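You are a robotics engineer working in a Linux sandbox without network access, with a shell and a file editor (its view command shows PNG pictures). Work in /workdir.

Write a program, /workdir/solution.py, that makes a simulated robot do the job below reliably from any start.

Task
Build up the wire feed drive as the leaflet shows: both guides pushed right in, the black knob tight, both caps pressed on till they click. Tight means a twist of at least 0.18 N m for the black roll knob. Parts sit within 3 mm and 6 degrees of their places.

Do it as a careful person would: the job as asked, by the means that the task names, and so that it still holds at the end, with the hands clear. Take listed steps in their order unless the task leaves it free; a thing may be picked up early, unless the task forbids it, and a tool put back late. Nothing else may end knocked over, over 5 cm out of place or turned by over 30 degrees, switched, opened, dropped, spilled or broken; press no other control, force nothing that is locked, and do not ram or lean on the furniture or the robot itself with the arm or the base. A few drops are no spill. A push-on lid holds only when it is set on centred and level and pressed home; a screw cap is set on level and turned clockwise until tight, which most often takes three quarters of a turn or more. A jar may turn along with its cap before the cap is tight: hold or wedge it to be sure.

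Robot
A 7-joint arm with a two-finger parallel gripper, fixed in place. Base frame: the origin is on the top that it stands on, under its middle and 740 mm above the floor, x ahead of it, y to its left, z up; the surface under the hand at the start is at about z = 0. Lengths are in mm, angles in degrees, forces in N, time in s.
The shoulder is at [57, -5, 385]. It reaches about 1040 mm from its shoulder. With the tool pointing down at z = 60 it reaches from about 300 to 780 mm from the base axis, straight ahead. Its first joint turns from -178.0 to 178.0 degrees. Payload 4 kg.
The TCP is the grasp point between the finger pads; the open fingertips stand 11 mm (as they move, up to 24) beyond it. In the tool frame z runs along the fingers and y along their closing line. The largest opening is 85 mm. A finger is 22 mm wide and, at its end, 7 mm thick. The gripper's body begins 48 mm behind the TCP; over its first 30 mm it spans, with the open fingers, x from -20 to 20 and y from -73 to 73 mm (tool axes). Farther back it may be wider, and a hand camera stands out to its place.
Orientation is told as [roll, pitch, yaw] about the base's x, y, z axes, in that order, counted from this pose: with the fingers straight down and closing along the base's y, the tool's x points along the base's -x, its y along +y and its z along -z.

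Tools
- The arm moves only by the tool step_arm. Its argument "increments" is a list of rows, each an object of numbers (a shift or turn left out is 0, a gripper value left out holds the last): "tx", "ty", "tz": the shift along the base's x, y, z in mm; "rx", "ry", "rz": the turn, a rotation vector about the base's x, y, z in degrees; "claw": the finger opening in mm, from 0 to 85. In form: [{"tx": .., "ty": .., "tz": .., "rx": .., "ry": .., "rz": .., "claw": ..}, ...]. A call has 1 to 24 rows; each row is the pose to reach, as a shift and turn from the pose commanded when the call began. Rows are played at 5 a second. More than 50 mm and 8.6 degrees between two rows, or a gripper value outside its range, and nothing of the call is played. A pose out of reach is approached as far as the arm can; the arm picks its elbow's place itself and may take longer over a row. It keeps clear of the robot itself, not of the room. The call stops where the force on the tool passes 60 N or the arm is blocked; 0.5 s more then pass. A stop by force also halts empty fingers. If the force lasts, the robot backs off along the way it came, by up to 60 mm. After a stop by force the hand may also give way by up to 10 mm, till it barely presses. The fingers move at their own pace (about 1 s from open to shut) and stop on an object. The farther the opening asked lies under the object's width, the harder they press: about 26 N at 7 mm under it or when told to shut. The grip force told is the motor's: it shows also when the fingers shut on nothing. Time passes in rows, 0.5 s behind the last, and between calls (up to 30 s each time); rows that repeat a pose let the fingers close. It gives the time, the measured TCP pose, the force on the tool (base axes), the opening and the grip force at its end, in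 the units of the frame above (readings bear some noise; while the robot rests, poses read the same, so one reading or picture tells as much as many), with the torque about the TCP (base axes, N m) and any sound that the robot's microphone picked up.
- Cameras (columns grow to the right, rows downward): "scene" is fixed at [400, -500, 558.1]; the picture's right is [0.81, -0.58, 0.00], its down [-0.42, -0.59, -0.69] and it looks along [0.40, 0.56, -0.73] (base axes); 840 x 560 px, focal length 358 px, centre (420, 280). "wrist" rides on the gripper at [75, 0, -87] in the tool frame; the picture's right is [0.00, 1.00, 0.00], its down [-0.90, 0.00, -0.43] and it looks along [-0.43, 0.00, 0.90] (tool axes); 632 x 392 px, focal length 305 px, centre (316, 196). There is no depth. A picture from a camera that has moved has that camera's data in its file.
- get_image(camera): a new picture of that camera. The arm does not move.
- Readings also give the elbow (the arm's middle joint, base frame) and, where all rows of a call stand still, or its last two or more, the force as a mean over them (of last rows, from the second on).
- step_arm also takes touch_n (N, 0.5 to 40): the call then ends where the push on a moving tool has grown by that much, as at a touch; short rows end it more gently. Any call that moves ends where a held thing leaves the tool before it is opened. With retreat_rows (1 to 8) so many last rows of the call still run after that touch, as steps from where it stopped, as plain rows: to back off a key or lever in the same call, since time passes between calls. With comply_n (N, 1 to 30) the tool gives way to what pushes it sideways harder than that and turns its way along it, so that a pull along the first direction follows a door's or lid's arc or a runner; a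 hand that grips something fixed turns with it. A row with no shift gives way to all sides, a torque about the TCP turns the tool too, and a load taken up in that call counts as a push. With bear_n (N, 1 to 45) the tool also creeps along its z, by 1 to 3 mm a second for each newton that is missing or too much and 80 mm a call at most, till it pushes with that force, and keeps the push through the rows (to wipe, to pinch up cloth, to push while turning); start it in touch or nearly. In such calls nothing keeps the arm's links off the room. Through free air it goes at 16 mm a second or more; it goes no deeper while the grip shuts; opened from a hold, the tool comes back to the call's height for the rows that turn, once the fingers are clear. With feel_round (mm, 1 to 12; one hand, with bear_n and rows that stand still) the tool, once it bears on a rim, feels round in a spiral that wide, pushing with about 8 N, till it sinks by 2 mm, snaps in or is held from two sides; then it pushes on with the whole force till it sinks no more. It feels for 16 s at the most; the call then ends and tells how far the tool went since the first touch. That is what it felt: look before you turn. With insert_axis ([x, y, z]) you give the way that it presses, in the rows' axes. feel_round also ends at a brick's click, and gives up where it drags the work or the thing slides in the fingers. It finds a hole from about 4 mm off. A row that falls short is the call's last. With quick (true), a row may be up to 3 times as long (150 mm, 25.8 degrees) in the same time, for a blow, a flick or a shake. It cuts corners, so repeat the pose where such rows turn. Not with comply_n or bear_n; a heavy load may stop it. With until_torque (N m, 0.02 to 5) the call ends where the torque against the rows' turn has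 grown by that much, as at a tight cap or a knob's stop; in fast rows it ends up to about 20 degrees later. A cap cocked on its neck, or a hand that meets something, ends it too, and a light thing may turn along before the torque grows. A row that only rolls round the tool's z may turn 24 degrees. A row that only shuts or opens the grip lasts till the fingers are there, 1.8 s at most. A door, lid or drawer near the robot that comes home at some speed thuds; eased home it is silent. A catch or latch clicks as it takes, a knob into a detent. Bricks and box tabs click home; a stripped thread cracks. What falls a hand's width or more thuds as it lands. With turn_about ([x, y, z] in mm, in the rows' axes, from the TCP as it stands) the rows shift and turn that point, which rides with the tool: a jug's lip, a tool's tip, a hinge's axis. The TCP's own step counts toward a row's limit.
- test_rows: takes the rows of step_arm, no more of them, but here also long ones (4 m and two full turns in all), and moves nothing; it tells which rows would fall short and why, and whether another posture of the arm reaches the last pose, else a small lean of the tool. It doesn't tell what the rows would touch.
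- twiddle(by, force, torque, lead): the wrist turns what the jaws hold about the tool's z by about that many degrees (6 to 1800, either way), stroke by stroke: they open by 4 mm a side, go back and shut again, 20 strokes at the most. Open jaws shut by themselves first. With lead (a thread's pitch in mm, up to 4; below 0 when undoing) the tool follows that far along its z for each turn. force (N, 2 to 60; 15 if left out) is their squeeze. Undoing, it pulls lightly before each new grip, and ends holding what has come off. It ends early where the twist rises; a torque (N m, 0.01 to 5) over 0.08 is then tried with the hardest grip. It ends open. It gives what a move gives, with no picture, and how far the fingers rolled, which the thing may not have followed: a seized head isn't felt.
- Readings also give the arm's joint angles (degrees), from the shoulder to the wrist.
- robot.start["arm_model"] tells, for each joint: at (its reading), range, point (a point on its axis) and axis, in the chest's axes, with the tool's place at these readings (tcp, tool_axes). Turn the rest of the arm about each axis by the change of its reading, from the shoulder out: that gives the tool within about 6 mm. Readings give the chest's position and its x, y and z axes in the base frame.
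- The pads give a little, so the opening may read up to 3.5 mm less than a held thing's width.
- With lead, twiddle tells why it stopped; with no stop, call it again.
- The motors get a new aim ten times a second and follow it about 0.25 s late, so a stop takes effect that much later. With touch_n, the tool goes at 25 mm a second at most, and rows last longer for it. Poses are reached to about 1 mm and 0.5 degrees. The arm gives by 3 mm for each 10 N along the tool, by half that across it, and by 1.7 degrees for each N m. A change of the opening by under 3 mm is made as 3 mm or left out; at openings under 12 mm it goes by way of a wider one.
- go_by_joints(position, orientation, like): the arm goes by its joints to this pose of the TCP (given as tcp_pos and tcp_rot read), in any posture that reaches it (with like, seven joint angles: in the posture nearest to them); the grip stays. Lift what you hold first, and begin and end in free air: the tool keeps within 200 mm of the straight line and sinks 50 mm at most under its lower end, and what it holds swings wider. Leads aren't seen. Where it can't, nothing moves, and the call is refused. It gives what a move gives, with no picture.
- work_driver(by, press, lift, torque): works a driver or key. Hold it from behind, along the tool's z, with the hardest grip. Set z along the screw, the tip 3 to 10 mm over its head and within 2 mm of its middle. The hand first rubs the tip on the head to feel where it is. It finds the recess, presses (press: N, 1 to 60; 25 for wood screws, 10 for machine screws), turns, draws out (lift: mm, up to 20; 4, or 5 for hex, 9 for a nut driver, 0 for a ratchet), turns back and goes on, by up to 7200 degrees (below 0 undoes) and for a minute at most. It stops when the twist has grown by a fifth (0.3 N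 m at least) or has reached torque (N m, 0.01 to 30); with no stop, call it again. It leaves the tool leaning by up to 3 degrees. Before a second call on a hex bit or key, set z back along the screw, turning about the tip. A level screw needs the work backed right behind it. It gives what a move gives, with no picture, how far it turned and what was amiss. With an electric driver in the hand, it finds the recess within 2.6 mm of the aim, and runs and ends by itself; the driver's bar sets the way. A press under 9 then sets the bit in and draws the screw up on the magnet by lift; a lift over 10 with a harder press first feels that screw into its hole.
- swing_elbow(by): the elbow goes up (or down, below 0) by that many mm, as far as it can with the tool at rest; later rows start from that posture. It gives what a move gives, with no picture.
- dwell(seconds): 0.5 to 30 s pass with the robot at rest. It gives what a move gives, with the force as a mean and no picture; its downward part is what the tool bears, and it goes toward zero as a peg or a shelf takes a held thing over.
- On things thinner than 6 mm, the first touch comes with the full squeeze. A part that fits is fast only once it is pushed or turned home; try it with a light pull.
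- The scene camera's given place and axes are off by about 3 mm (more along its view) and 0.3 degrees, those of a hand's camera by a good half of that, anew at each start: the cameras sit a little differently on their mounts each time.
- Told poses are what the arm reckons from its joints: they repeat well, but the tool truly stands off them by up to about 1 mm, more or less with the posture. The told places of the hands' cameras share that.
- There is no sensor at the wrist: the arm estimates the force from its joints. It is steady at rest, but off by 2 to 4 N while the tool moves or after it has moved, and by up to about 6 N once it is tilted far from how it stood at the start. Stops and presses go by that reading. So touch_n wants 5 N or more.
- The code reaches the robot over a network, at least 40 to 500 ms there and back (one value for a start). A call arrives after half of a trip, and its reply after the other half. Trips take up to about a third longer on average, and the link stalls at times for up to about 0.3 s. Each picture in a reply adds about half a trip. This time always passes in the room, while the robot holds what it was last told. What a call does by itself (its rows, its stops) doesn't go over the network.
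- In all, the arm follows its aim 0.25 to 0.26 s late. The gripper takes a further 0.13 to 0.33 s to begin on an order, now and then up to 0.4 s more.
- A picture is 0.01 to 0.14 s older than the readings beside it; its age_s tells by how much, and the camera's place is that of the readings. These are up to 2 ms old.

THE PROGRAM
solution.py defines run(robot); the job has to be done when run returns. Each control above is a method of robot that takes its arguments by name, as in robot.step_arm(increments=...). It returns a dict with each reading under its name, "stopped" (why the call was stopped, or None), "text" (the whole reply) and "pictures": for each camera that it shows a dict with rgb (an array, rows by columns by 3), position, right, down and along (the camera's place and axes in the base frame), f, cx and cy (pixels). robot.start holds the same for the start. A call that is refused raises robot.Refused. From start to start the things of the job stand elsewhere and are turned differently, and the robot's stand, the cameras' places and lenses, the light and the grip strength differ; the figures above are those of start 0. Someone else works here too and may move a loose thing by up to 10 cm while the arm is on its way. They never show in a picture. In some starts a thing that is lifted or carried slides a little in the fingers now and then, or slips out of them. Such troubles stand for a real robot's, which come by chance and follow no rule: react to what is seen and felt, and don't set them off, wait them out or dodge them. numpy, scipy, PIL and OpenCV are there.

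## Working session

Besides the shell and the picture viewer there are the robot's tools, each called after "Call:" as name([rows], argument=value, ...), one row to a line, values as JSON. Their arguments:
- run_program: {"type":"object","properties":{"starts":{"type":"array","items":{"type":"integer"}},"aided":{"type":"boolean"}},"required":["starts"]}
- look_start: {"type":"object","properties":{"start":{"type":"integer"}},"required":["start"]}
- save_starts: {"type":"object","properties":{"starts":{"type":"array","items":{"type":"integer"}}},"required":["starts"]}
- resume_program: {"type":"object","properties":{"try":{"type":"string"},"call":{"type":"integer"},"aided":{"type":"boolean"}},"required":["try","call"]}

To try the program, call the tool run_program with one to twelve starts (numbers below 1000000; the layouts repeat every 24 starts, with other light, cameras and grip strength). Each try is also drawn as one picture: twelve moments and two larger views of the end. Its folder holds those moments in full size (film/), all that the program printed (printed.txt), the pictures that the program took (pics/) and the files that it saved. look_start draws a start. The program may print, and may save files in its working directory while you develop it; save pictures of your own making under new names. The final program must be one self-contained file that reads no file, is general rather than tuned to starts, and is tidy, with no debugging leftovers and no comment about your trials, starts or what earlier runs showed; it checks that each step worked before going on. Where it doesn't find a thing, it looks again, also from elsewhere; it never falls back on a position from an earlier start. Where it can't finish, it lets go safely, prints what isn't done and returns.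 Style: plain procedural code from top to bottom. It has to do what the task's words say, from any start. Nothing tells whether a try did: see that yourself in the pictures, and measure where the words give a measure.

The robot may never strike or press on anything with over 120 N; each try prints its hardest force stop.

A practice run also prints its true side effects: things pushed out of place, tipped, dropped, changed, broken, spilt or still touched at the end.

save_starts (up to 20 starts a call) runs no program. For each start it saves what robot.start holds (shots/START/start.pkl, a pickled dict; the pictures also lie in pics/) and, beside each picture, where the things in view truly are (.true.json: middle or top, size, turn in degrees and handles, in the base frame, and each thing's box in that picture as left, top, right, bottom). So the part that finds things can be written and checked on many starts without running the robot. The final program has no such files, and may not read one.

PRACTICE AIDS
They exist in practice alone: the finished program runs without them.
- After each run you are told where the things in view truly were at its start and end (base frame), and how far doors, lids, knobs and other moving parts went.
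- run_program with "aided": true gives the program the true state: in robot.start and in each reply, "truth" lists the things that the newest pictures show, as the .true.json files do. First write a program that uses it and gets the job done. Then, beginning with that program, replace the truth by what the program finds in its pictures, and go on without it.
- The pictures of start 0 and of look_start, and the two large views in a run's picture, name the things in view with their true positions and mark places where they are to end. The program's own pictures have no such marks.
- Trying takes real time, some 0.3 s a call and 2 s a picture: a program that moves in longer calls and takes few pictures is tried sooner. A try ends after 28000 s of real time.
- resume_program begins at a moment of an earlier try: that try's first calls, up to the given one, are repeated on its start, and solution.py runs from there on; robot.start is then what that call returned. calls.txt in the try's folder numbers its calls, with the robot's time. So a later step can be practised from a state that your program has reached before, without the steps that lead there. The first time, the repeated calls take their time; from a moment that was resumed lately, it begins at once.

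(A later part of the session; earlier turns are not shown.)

View /workdir/v/a.png

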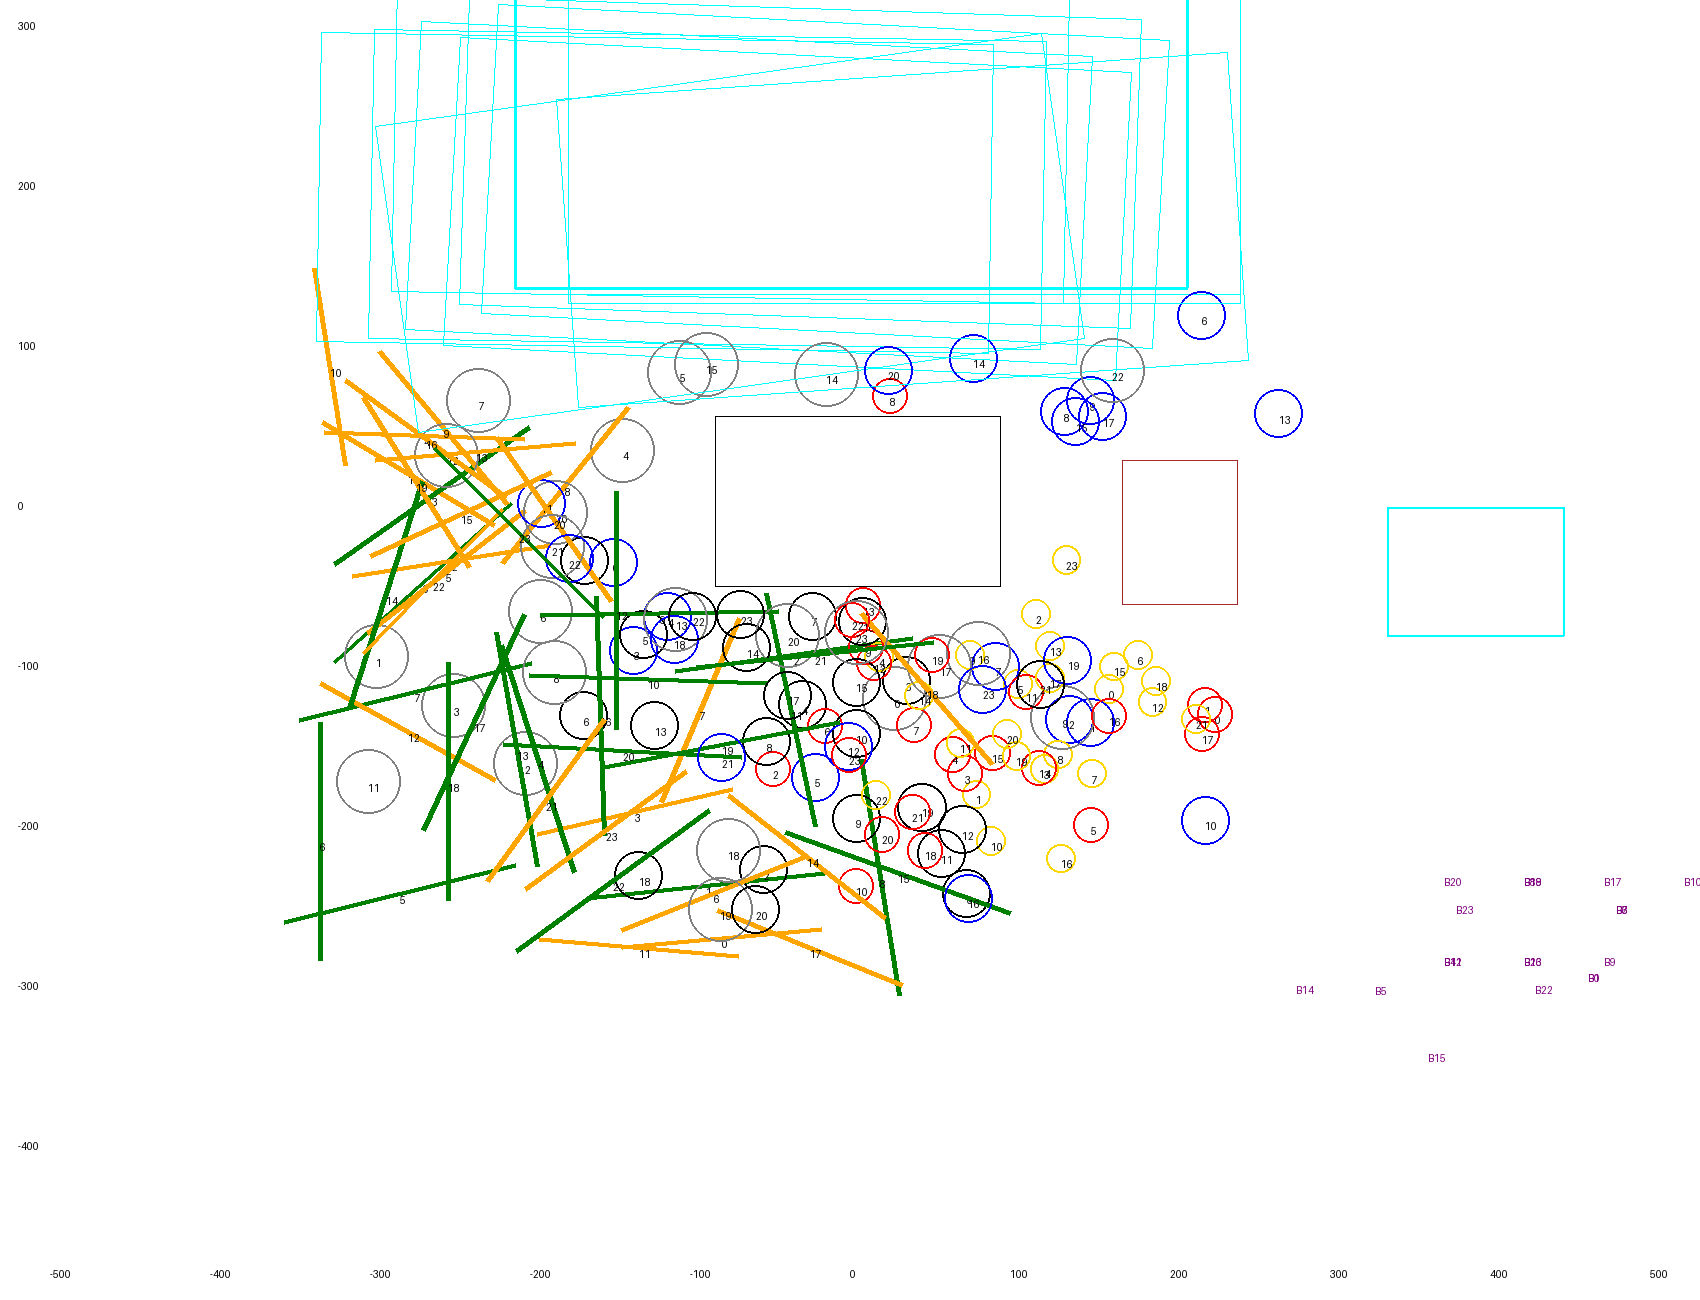

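```bash
cd /workdir && ls && ls dev runs && cat dev/lib0.py && cat meas.py && cat lay.py
```

```text
dev
lay.py
m1.py
m2.py
m3.py
m4.py
m5.py
meas.py
mont.py
pics
pk.py
runs
shots
solution.py
start0
v
dev:
e1.py
e2.py
e3.py
e4.py
e5.py
lib0.py

runs:
003_start5
004_start1
005_start1
006_start1
007_start1
008_start0
009_start0
import numpy as np, pickle, time
from scipy.spatial.transform import Rotation as Rot
R0=np.diag([-1.,1.,-1.])
S={}
def rmat(rpy): return Rot.from_euler('xyz',rpy,degrees=True).as_matrix()@R0
def rpy(R): return Rot.from_matrix(R@R0).as_euler('xyz',degrees=True)
def note(r):
    S['r']=r; S['p']=np.array(r['tcp_pos'],float); S['R']=rmat(r['tcp_rot']); return r
def brief(r,tag=''):
    print(tag,'t',r['clock'],'p',r['tcp_pos'],'r',r['tcp_rot'],'F',r['force'],'M',r['moment'],'w',r['grip_width'],r['grip_force'],'stop',r['stopped'])
def move(robot,p,R=None,claw=None,step=45.,**kw):
    R=S['R'] if R is None else R
    while True:
        d=np.array(p,float)-S['p']; rv=Rot.from_matrix(R@S['R'].T).as_rotvec(degrees=True)
        n=int(max(1,np.ceil(np.linalg.norm(d)/step),np.ceil(np.linalg.norm(rv)/8.3)))
        rows=[]
        for k in range(1,min(n,24)+1):
            f=k/n
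            row=dict(tx=d[0]*f,ty=d[1]*f,tz=d[2]*f,rx=rv[0]*f,ry=rv[1]*f,rz=rv[2]*f)
            row={a:float(b) for a,b in row.items()}
            if claw is not None: row['claw']=float(claw)
            rows.append(row)
        r=note(robot.step_arm(increments=rows,**kw))
        if n<=24 or r['stopped']: return r
def campose(target,dist,yaw,down):
    """tool pose so that the camera looks at target, heading yaw, `down` degrees below level"""
    R=Rot.from_euler('z',yaw,degrees=True).as_matrix()@Rot.from_euler('y',down-64.57,degrees=True).as_matrix()@R0
    along=R@np.array([-.4295,0,.9031])
    c=np.array(target,float)-dist*along
    return c-R@np.array([75,0,-87.]),R
def snap(robot,name,cam='wrist'):
    r=robot.get_image(camera=cam)
    pic=r['pictures'][cam]
    pickle.dump(dict(pic=pic,truth=r.get('truth'),p=S['p'],R=S['R']),open(name+'.pkl','wb'))
    return r
def Rz(a): return Rot.from_euler('z',a,degrees=True).as_matrix()
def azim(p): return np.degrees(np.arctan2(p[1],p[0]-60))
def split(p,R):
    """azimuth, radius, height, tilt rotvec, yaw relative to azimuth (0..360)"""
    z=R[:,2]; ax=np.cross([0,0,-1.],z); s=np.linalg.norm(ax)
    tilt=ax/s*np.degrees(np.arctan2(s,-z[2])) if s>1e-9 else np.zeros(3)
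    Ry=Rot.from_rotvec(-tilt,degrees=True).as_matrix()@R@R0
    yaw=np.degrees(np.arctan2(Ry[1,0],Ry[0,0]))
    az=azim(p)
    return np.array([az,np.hypot(p[0]-60,p[1]),p[2],*(Rz(-az)@tilt),(yaw-az)%360])
def join(c):
    az,r,z=c[:3]
    p=np.array([60+r*np.cos(np.radians(az)),r*np.sin(np.radians(az)),z])
    return p,Rot.from_rotvec(Rz(az)@c[3:6],degrees=True).as_matrix()@Rz(az+c[6])@R0
def goto(robot,p,R,claw=None,settle=2,**kw):
    b=split(np.array(p,float),R)
    for it in range(4):
        a=split(S['p'],S['R'])
        q7=S['r']['joint angles'][6]
        a[6]+=360*round((q7+180-a[6])/360)
        n=1
        while True:
            P=[join(a+(b-a)*k/n) for k in range(n+1)]
            if all(np.linalg.norm(P[k+1][0]-P[k][0])<46 and Rot.from_matrix(P[k+1][1]@P[k][1].T).magnitude()<np.radians(8.3) for k in range(n)): break
            n+=1
        rows=[]
        for pp,RR in (P[1:]+[P[-1]]*settle)[:20]:
            d=pp-S['p']; rv=Rot.from_matrix(RR@S['R'].T).as_rotvec(degrees=True)
            row=dict(tx=d[0],ty=d[1],tz=d[2],rx=rv[0],ry=rv[1],rz=rv[2])
            row={a_:float(b_) for a_,b_ in row.items()}
            if claw is not None: row['claw']=float(claw)
            rows.append(row)
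        r=note(robot.step_arm(increments=rows,**kw))
        if n<=20 or r['stopped']: return r
    return r
def down(yaw): return Rz(yaw)@R0
def fk(q):
    m=S['model']; R=np.eye(3); t=np.zeros(3); pts=[]; axes=[]
    for P,A,a,b in zip(np.array(m['point']),np.array(m['axis']),q,m['at']):
        pts.append(R@P+t+S['chest']); axes.append(R@A)
        Rj=Rot.from_rotvec(A/np.linalg.norm(A)*np.radians(a-b)).as_matrix()
        t=t+R@(P-Rj@P); R=R@Rj
    return R@m['tcp']+t+S['chest'],R@np.array(m['tool_axes']).T,np.array(pts),np.array(axes)
def ik(p,R,q3=0.):
    c=split(np.array(p,float),R)
    q=np.array([c[0],50,q3,85,0,45,c[6]-180.]); free=[0,1,3,4,5,6]
    for it in range(60):
        pp,RR,pts,ax=fk(q)
        e=np.r_[p-pp,300*Rot.from_matrix(R@RR.T).as_rotvec()]
        if np.linalg.norm(e)<.3: break
        J=np.r_[np.cross(ax,pp-pts).T,300*ax.T][:,free]
        dq=np.degrees(J.T@np.linalg.solve(J@J.T+100*np.eye(6),e))
        q[free]+=dq*min(1,20/np.abs(dq).max())
    q[6]=(q[6]+180)%360-180
    return q,np.linalg.norm(e)
def start(robot):
    note(robot.start); S['model']=robot.start['arm_model']; S['chest']=np.array(robot.start['chest position'])
def travel(robot,p,R):
    q,e=ik(p,R)
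    r=note(robot.go_by_joints(position=[float(a) for a in p],orientation=[float(a) for a in rpy(R)],like=[float(a) for a in q]))
    print('travel',q.round(),r['joint angles'],r['clock'],(S['p']-p).round(1),Rot.from_matrix(S['R']@R.T).as_rotvec(degrees=True).round(2))
    return r
def step(robot,rows,tag='',**kw):
    r=note(robot.step_arm(increments=rows,**kw)); brief(r,tag); return r
import numpy as np, cv2, pickle
from scipy.spatial.transform import Rotation as Rot
from scipy.optimize import least_squares
from scipy import ndimage as ndi
from PIL import Image, ImageDraw
def load(f): return pickle.load(open(f,'rb'))
def camof(pic,c=np.zeros(6)):
    R=np.array([pic['right'],pic['down'],pic['along']]).T
    U,_,V=np.linalg.svd(R);R=U@V
    return pic['position']+R@c[:3],R@Rot.from_rotvec(c[3:6],degrees=True).as_matrix()
def proj(pic,P,c=np.zeros(6)):
    p,R=camof(pic,c); q=(np.asarray(P,float)-p)@R
    return q[...,:2]/q[...,2:]*pic['f']+[pic['cx']-.5,pic['cy']-.5]
def bp(pic,uv,z,c=np.zeros(6)):
    p,R=camof(pic,c); uv=np.asarray(uv,float)
    d=np.concatenate([(uv-[pic['cx']-.5,pic['cy']-.5])/pic['f'],np.ones(uv.shape[:-1]+(1,))],-1)@R.T
    return p+d*((z-p[2])/d[...,2:])
def edge(img,pic,P,N,c,span=4):
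    """offset px of strongest rising->falling edge along normal"""
    a=proj(pic,P,c); 
    T=np.cross(N,[0,0,1.]); t=proj(pic,P+.1*T,c)-a; t/=np.linalg.norm(t,axis=1)[:,None]
    n=np.stack([t[:,1],-t[:,0]],1); n*=np.sign(((proj(pic,P+.1*N,c)-a)*n).sum(1))[:,None]
    s=np.arange(-span,span+.01,.25)
    X=a[:,None]+n[:,None]*s[:,None]
    v=ndi.map_coordinates(img,[X[...,1],X[...,0]],order=1,mode='nearest')
    hi=v[:,:4].mean(1);lo=v[:,-4:].mean(1)
    f=np.clip((v-lo[:,None])/(hi-lo+1e-6)[:,None],0,1)
    off=f.sum(1)*.25-span-.125
    return a+n*off[:,None],n,hi-lo
def Rz(a): return Rot.from_euler('z',a,degrees=True).as_matrix()
def rect(pic,c,O,U,V,ur,vr,s=10,grid=5,lab=''):
    """resample onto plane O+u*U+v*V; v up"""
    u=np.arange(ur[0],ur[1],1/s)+.5/s;v=np.arange(vr[1],vr[0],-1/s)-.5/s
    P=np.asarray(O,float)+u[None,:,None]*np.asarray(U,float)+v[:,None,None]*np.asarray(V,float)
    q=proj(pic,P,c).astype(np.float32)
    im=Image.fromarray(cv2.remap(pic['rgb'],q[...,0],q[...,1],cv2.INTER_CUBIC)); d=ImageDraw.Draw(im,'RGBA')
    if grid:
        for g in range(int(np.ceil(ur[0]/grid))*grid,int(ur[1])+1,grid):
            x=(g-ur[0])*s; d.line([(x,0),(x,im.height)],fill=(0,255,255,70 if g else 150)); d.text((x+2,0),str(g),fill=(255,0,255))
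        for g in range(int(np.ceil(vr[0]/grid))*grid,int(vr[1])+1,grid):
            y=(vr[1]-g)*s; d.line([(0,y),(im.width,y)],fill=(0,255,255,70)); d.text((0,y-10),str(g),fill=(255,0,255))
    d.text((im.width-60,im.height-12),lab,fill=(255,255,0))
    return im
def side(pic,c,P,ur,vr,s=10,lab=''):
    p,_=camof(pic,c); d=np.r_[(np.asarray(P[:2])-p[:2]),0]; e=np.degrees(np.arctan2(p[2]-np.mean(vr),np.linalg.norm(d))); d/=np.linalg.norm(d)
    return rect(pic,c,[P[0],P[1],0],np.cross(d,[0,0,1]),[0,0,1],ur,vr,s,lab=lab+' e%d'%e)
def sheet(ims,cols,out):
    w=max(i.width for i in ims)+4;h=max(i.height for i in ims)+4
    M=Image.new('RGB',(w*cols,h*((len(ims)+cols-1)//cols)))
    for k,i in enumerate(ims): M.paste(i,((k%cols)*w,(k//cols)*h))
    M.save(out)
np.set_printoptions(suppress=True,linewidth=160)
def axisfit(pics,c,P,r,z0,z1,span=2.5,verbose=True):
    P=np.array(P[:2],float)
    for it in range(3):
        A=[];b=[];w=[]
        for k,pic in enumerate(pics):
            p,_=camof(pic,c); d=np.r_[P-p[:2],0]; 
            if np.linalg.norm(d)<.55*(p[2]-z0): continue
            d/=np.linalg.norm(d);U=np.cross(d,[0,0,1])
            u=np.arange(-r-span-1,r+span+1,.05);z=np.linspace(z0,z1,15)
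            q=proj(pic,np.r_[P,0]+u[None,:,None]*U+z[:,None,None]*np.array([0,0,1.]),c).astype(np.float32)
            if q[...,1].max()>300 or q.min()<0 or q[...,0].max()>630: continue
            v=np.sqrt(cv2.remap(pic['rgb'].astype(np.float32),q[...,0],q[...,1],cv2.INTER_CUBIC).clip(0))
            g=np.linalg.norm(ndi.gaussian_filter1d(v,5,axis=1,order=1),axis=2).mean(0)
            # best pair with width 2r
            n=int(round(2*r/.05)); sc=np.sqrt(g[:-n]*g[n:]); j=np.argmax(sc)
            jl=j-8+np.argmax(g[max(j-8,0):j+9]) if j>=8 else j; jr=j+n-8+np.argmax(g[j+n-8:j+n+9])
            A.append(U[:2]);b.append((u[jl]+u[jr])/2);w.append(u[jr]-u[jl])
        A=np.array(A);b=np.array(b)
        s=least_squares(lambda x:A@x-b,[0,0],loss='cauchy',f_scale=.2);P+=s.x
    if verbose: print('res',s.fun.round(2),'width',np.median(w).round(2))
    return P
def sq(cx,cy,z,yaw,a,b):
    s=np.linspace(-.8,.8,9);P=[];N=[]
    for sg in (1,-1):
        P+=[(sg*a,t*b) for t in s];N+=[(sg,0)]*9
        P+=[(t*a,sg*b) for t in s];N+=[(0,sg)]*9
    R=Rz(yaw)
    return np.c_[np.array(P),np.zeros(36)]@R.T+[cx,cy,z],np.c_[np.array(N),np.zeros(36)]@R.T
def calib(pics,h):
    x=np.r_[h[0],h[1],89.8,h[2],0.2,np.zeros(6)]
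    def lab(y,k):
        o=Rz(y[3])@[80*k-40,0,0]; return sq(y[0]+o[0],y[1]+o[1],y[2],y[3],9+y[4],7+y[4])
    for span in (12,8,5,3,3):
        obs=[]
        for i,p in enumerate(pics):
            for k in (0,1):
                P,N=lab(x,k); f=p['rgb'].astype(float)
                q,n,st=edge(f[...,2] if k==0 else f[...,0],p,P,N,x[5:],span); obs.append((i,k,q,n,st>60))
        def r(y): return np.concatenate([(((proj(pics[i],lab(y,k)[0],y[5:])-q)*n).sum(1))*ok for i,k,q,n,ok in obs]+[y[5:8]/2,y[8:]/.2])
        s=least_squares(r,x,loss='soft_l1',f_scale=.3);x=s.x
    print(x.round(2),s.fun.std()); return x
import json,numpy as np
from meas import *
SH={'square-bored drive roll':'roll','pressure arm':'arm','pressure roller':'roller','blue inlet guide':'blue','brass outlet guide':'brass','orange-knobbed tensioner':'tensioner','black roll knob':'knob','red pivot cap':'red','yellow axle cap':'yellow'}
def truth(i):
    T={}
    for f in ('scene','wrist'):
        for t in json.load(open(f'shots/{i}/pics/000_{f}.true.json'))['things']: T[SH.get(t['name'],t['name'])]=t
    a=np.array(T['blue']['centre']);b=np.array(T['brass']['centre']);yaw=T['blue']['yaw']+90
    O=(a+b)/2-Rz(yaw)@[206,-20,18]
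    return T,O,yaw
if __name__=='__main__':
    im=Image.new('RGB',(1700,1300),'white');d=ImageDraw.Draw(im);s=1.6
    px=lambda p:(850+s*p[0],500-s*p[1])
    d.rectangle([px((-84,52)),px((94,-54))],outline='black');d.rectangle([px((170,25)),px((242,-65))],outline='brown')
    col=dict(roll='gray',arm='green',roller='blue',tensioner='orange',knob='black',red='red',yellow='gold')
    for i in range(24):
        T,O,yaw=truth(i);R=Rz(yaw);L=lambda p:R.T@(np.array(p,float)-O)
        d.text(px(L([60,0,0])),'B%d'%i,fill='purple')
        rs=[]
        for n,c in col.items():
            t=T[n];p=L(t['centre']);r=np.hypot(t['centre'][0]-60,t['centre'][1])
            if r>725 or r<250: rs.append('%s %d'%(n,r))
            if n in('arm','tensioner'):
                u=Rz(t['yaw']-yaw+(90 if n=='tensioner' else 0))@[max(t['size'])/2,0,0]; d.line([px(p-u),px(p+u)],fill=c,width=5)
            else:
                r=t['size'][0]/2; d.ellipse([px(p+[-r,r,0]),px(p+[r,-r,0])],outline=c,width=2)
            d.text(px(p),str(i),fill='black')
        for n in ('feed drive leaflet','plasma torch leaflet','red tray'):
            if n in T:
                t=T[n];a,b=t['size'][:2];P=[px(L(t['centre'])+Rz(t['yaw']-yaw)@[u*a/2,v*b/2,0]) for u,v in((-1,-1),(1,-1),(1,1),(-1,1),(-1,-1))];d.line(P,fill='cyan')
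        print(i,O.round(),yaw,'r',np.hypot(O[0]-60,O[1]).round(),'az',np.degrees(np.arctan2(O[1],O[0]-60)).round(),rs)
    for g in range(-500,501,100): d.text(px((g,-480)),str(g),fill='black'); d.text(px((-520,g)),str(g),fill='black')
    im.save('v/a.png')
```

View /workdir/start0/pics/000_scene.png

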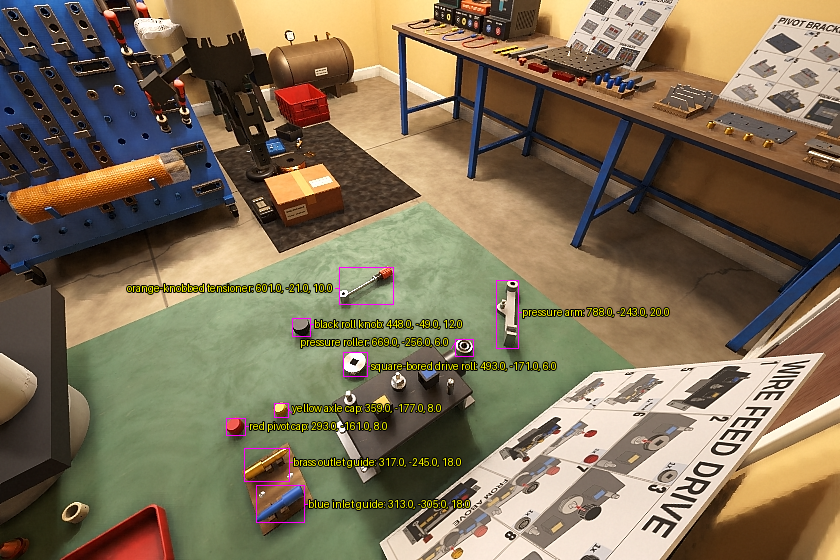

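```bash
cd /workdir && cat mont.py pk.py && python mont.py 4 0.7 v/a.png shots/{0,1,2,3,4,5,6,7,8,9,10,11,12,13,14,15,16,17,18,19,20,21,22,23}/pics/000_wrist.png; ls runs/005_start1 runs/007_start1 runs/008_start0
```

```text
import sys
from PIL import Image
def mont(files,cols,out,scale=1.0):
    ims=[Image.open(f).convert('RGB') for f in files]
    ims=[i.resize((int(i.width*scale),int(i.height*scale)),Image.LANCZOS) for i in ims]
    w=max(i.width for i in ims);h=max(i.height for i in ims)
    rows=(len(ims)+cols-1)//cols
    M=Image.new('RGB',(w*cols,h*rows))
    for k,i in enumerate(ims): M.paste(i,((k%cols)*w,(k//cols)*h))
    M.save(out)
if __name__=='__main__':
    mont(sys.argv[4:],int(sys.argv[1]),sys.argv[3],float(sys.argv[2]))
import sys,pickle,numpy as np
from PIL import Image
def load(f): return pickle.load(open(f,'rb'))
if __name__=='__main__':
    cols=int(sys.argv[1]);sc=float(sys.argv[2]);out=sys.argv[3]
    ims=[Image.fromarray(load(f)['pic']['rgb']) for f in sys.argv[4:]]
    ims=[i.resize((int(i.width*sc),int(i.height*sc)),Image.LANCZOS) for i in ims]
    w,h=ims[0].size
    M=Image.new('RGB',(w*cols,h*((len(ims)+cols-1)//cols)))
    for k,i in enumerate(ims): M.paste(i,((k%cols)*w,(k//cols)*h))
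    M.save(out)
runs/005_start1:
calls.txt
film
film.png
leaf0.pkl
leaf1.pkl
leaf10.pkl
leaf11.pkl
leaf2.pkl
leaf3.pkl
leaf4.pkl
leaf5.pkl
leaf6.pkl
leaf7.pkl
leaf8.pkl
leaf9.pkl
leaf_all.pkl
pics
printed.txt
solution.py

runs/007_start1:
arm0.pkl
arm1.pkl
arm2.pkl
arm3.pkl
arm4.pkl
arm5.pkl
arm6.pkl
calls.txt
film
film.png
knob0.pkl
knob1.pkl
knob2.pkl
knob3.pkl
pics
printed.txt
rack0.pkl
rack1.pkl
rack2.pkl
rack3.pkl
rack4.pkl
rack5.pkl
rack6.pkl
red0.pkl
red1.pkl
red2.pkl
red3.pkl
roller0.pkl
roller1.pkl
roller2.pkl
roller3.pkl
solution.py
yel0.pkl
yel1.pkl
yel2.pkl
yel3.pkl

runs/008_start0:
H0.pkl
H1.pkl
H2.pkl
H3.pkl
calls.txt
claw0.pkl
claw20.pkl
claw40.pkl
claw60.pkl
film
film.png
knob0.pkl
knob1.pkl
knob2.pkl
pics
printed.txt
roll0.pkl
roll1.pkl
roll2.pkl
roll3.pkl
solution.py
ten0.pkl
ten1.pkl
ten2.pkl
ten3.pkl
ten4.pkl
ten5.pkl
ten6.pkl
```

View /workdir/v/a.png

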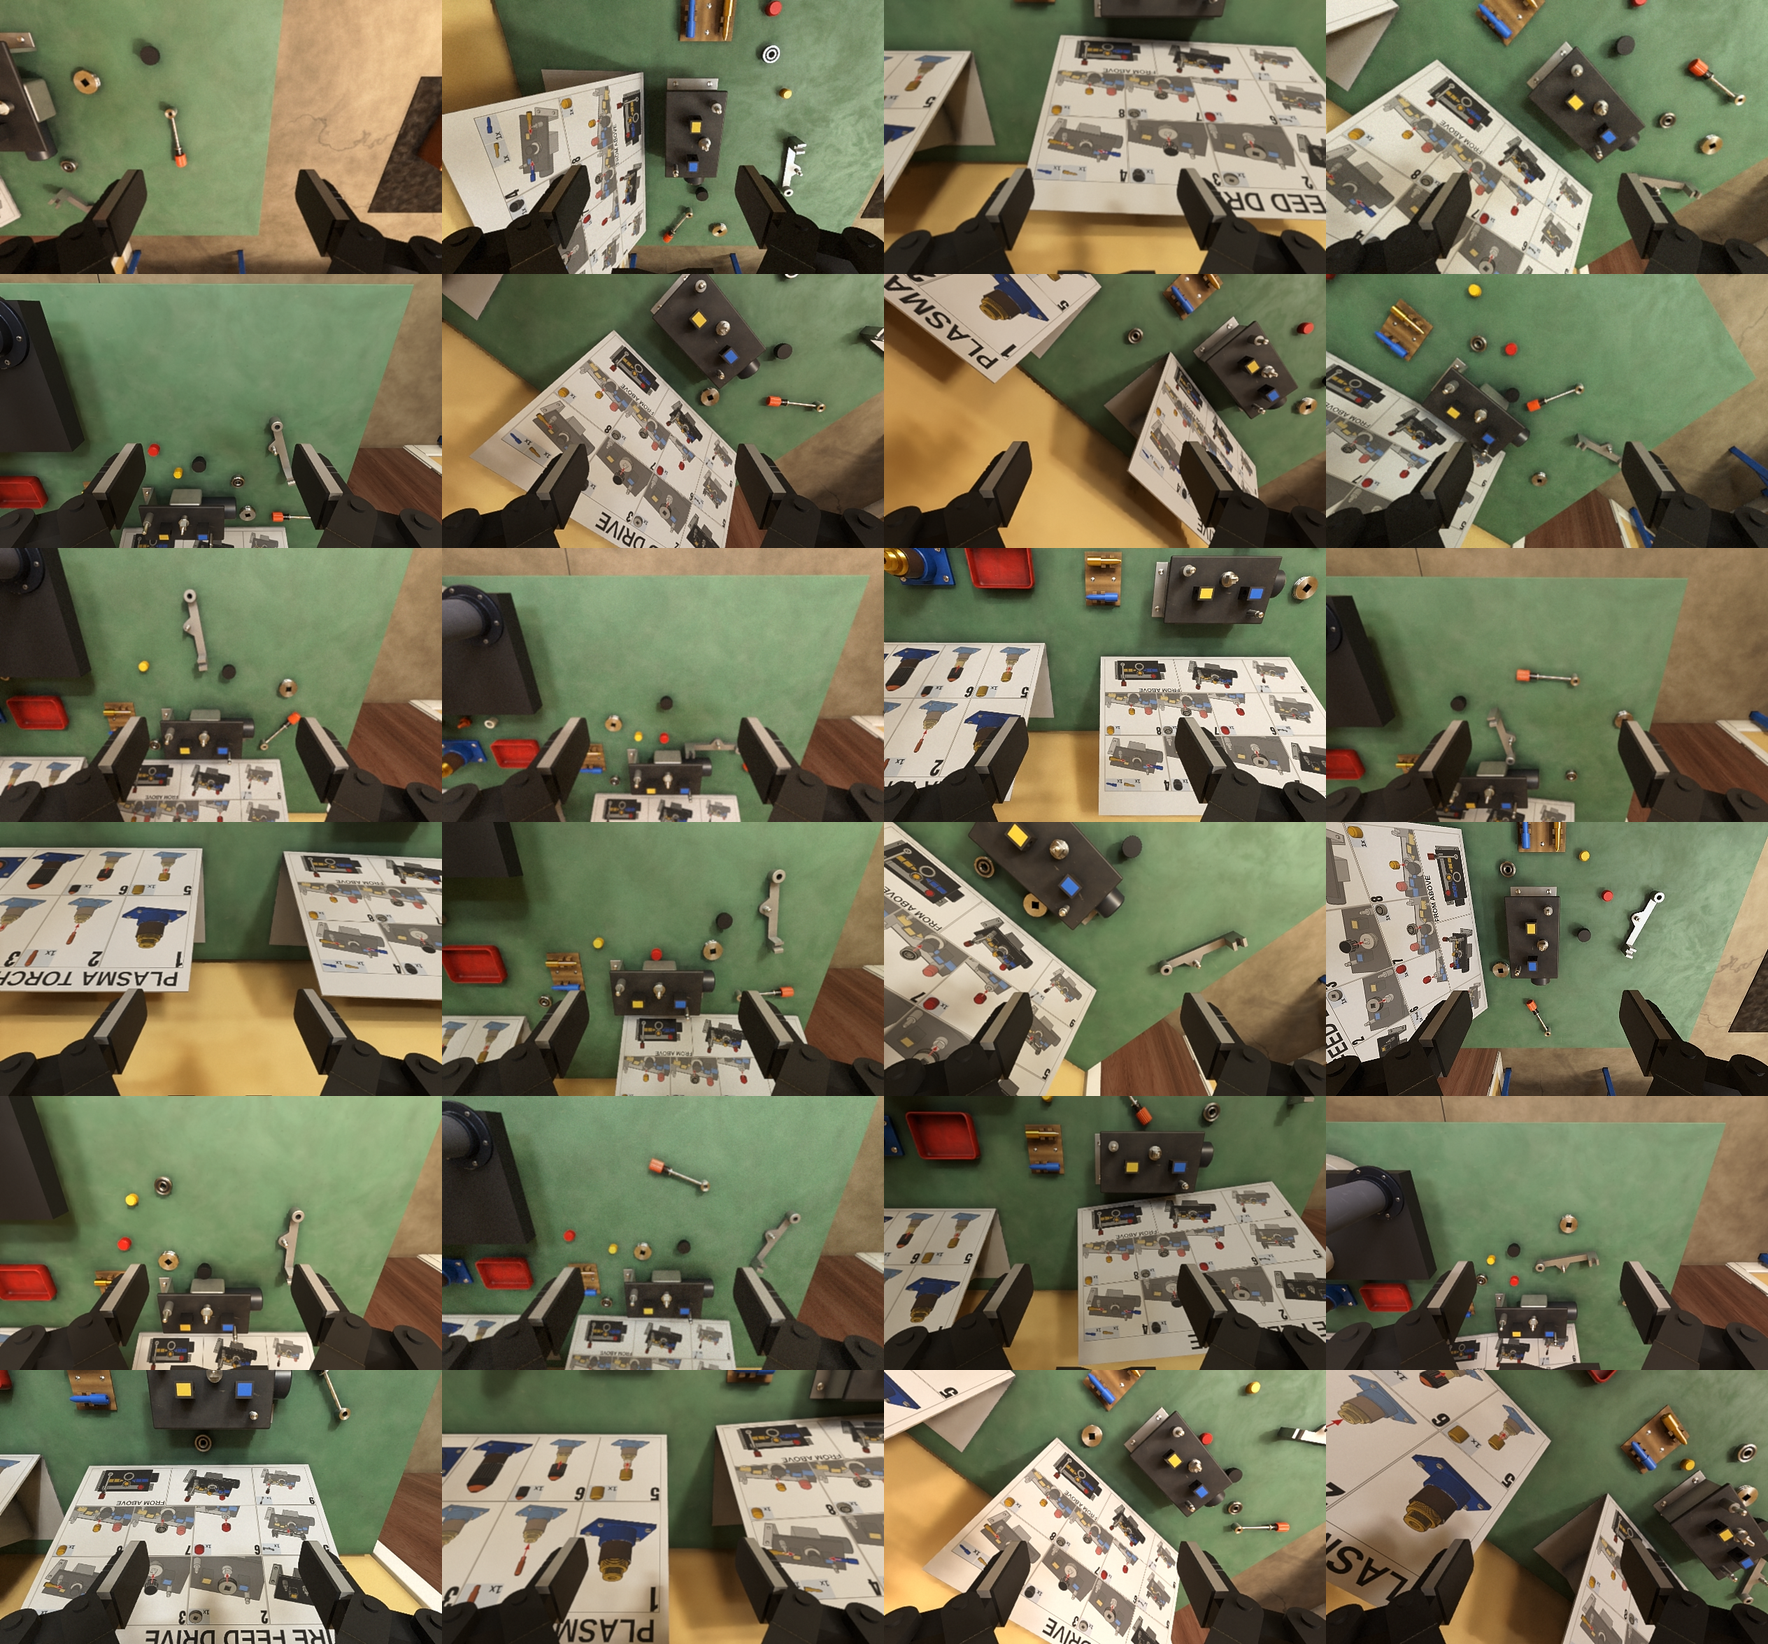

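```bash
cd /workdir && python pk.py 3 1.0 v/a.png runs/008_start0/{H0,H1,ten0,ten3,roll0,roll2,knob0,claw40,claw0}.pkl; python pk.py 3 1.0 v/b.png runs/007_start1/{arm0,arm3,arm5,roller0,yel0,red0,rack0,rack3,knob0}.pkl
```

```text
(no output)
```

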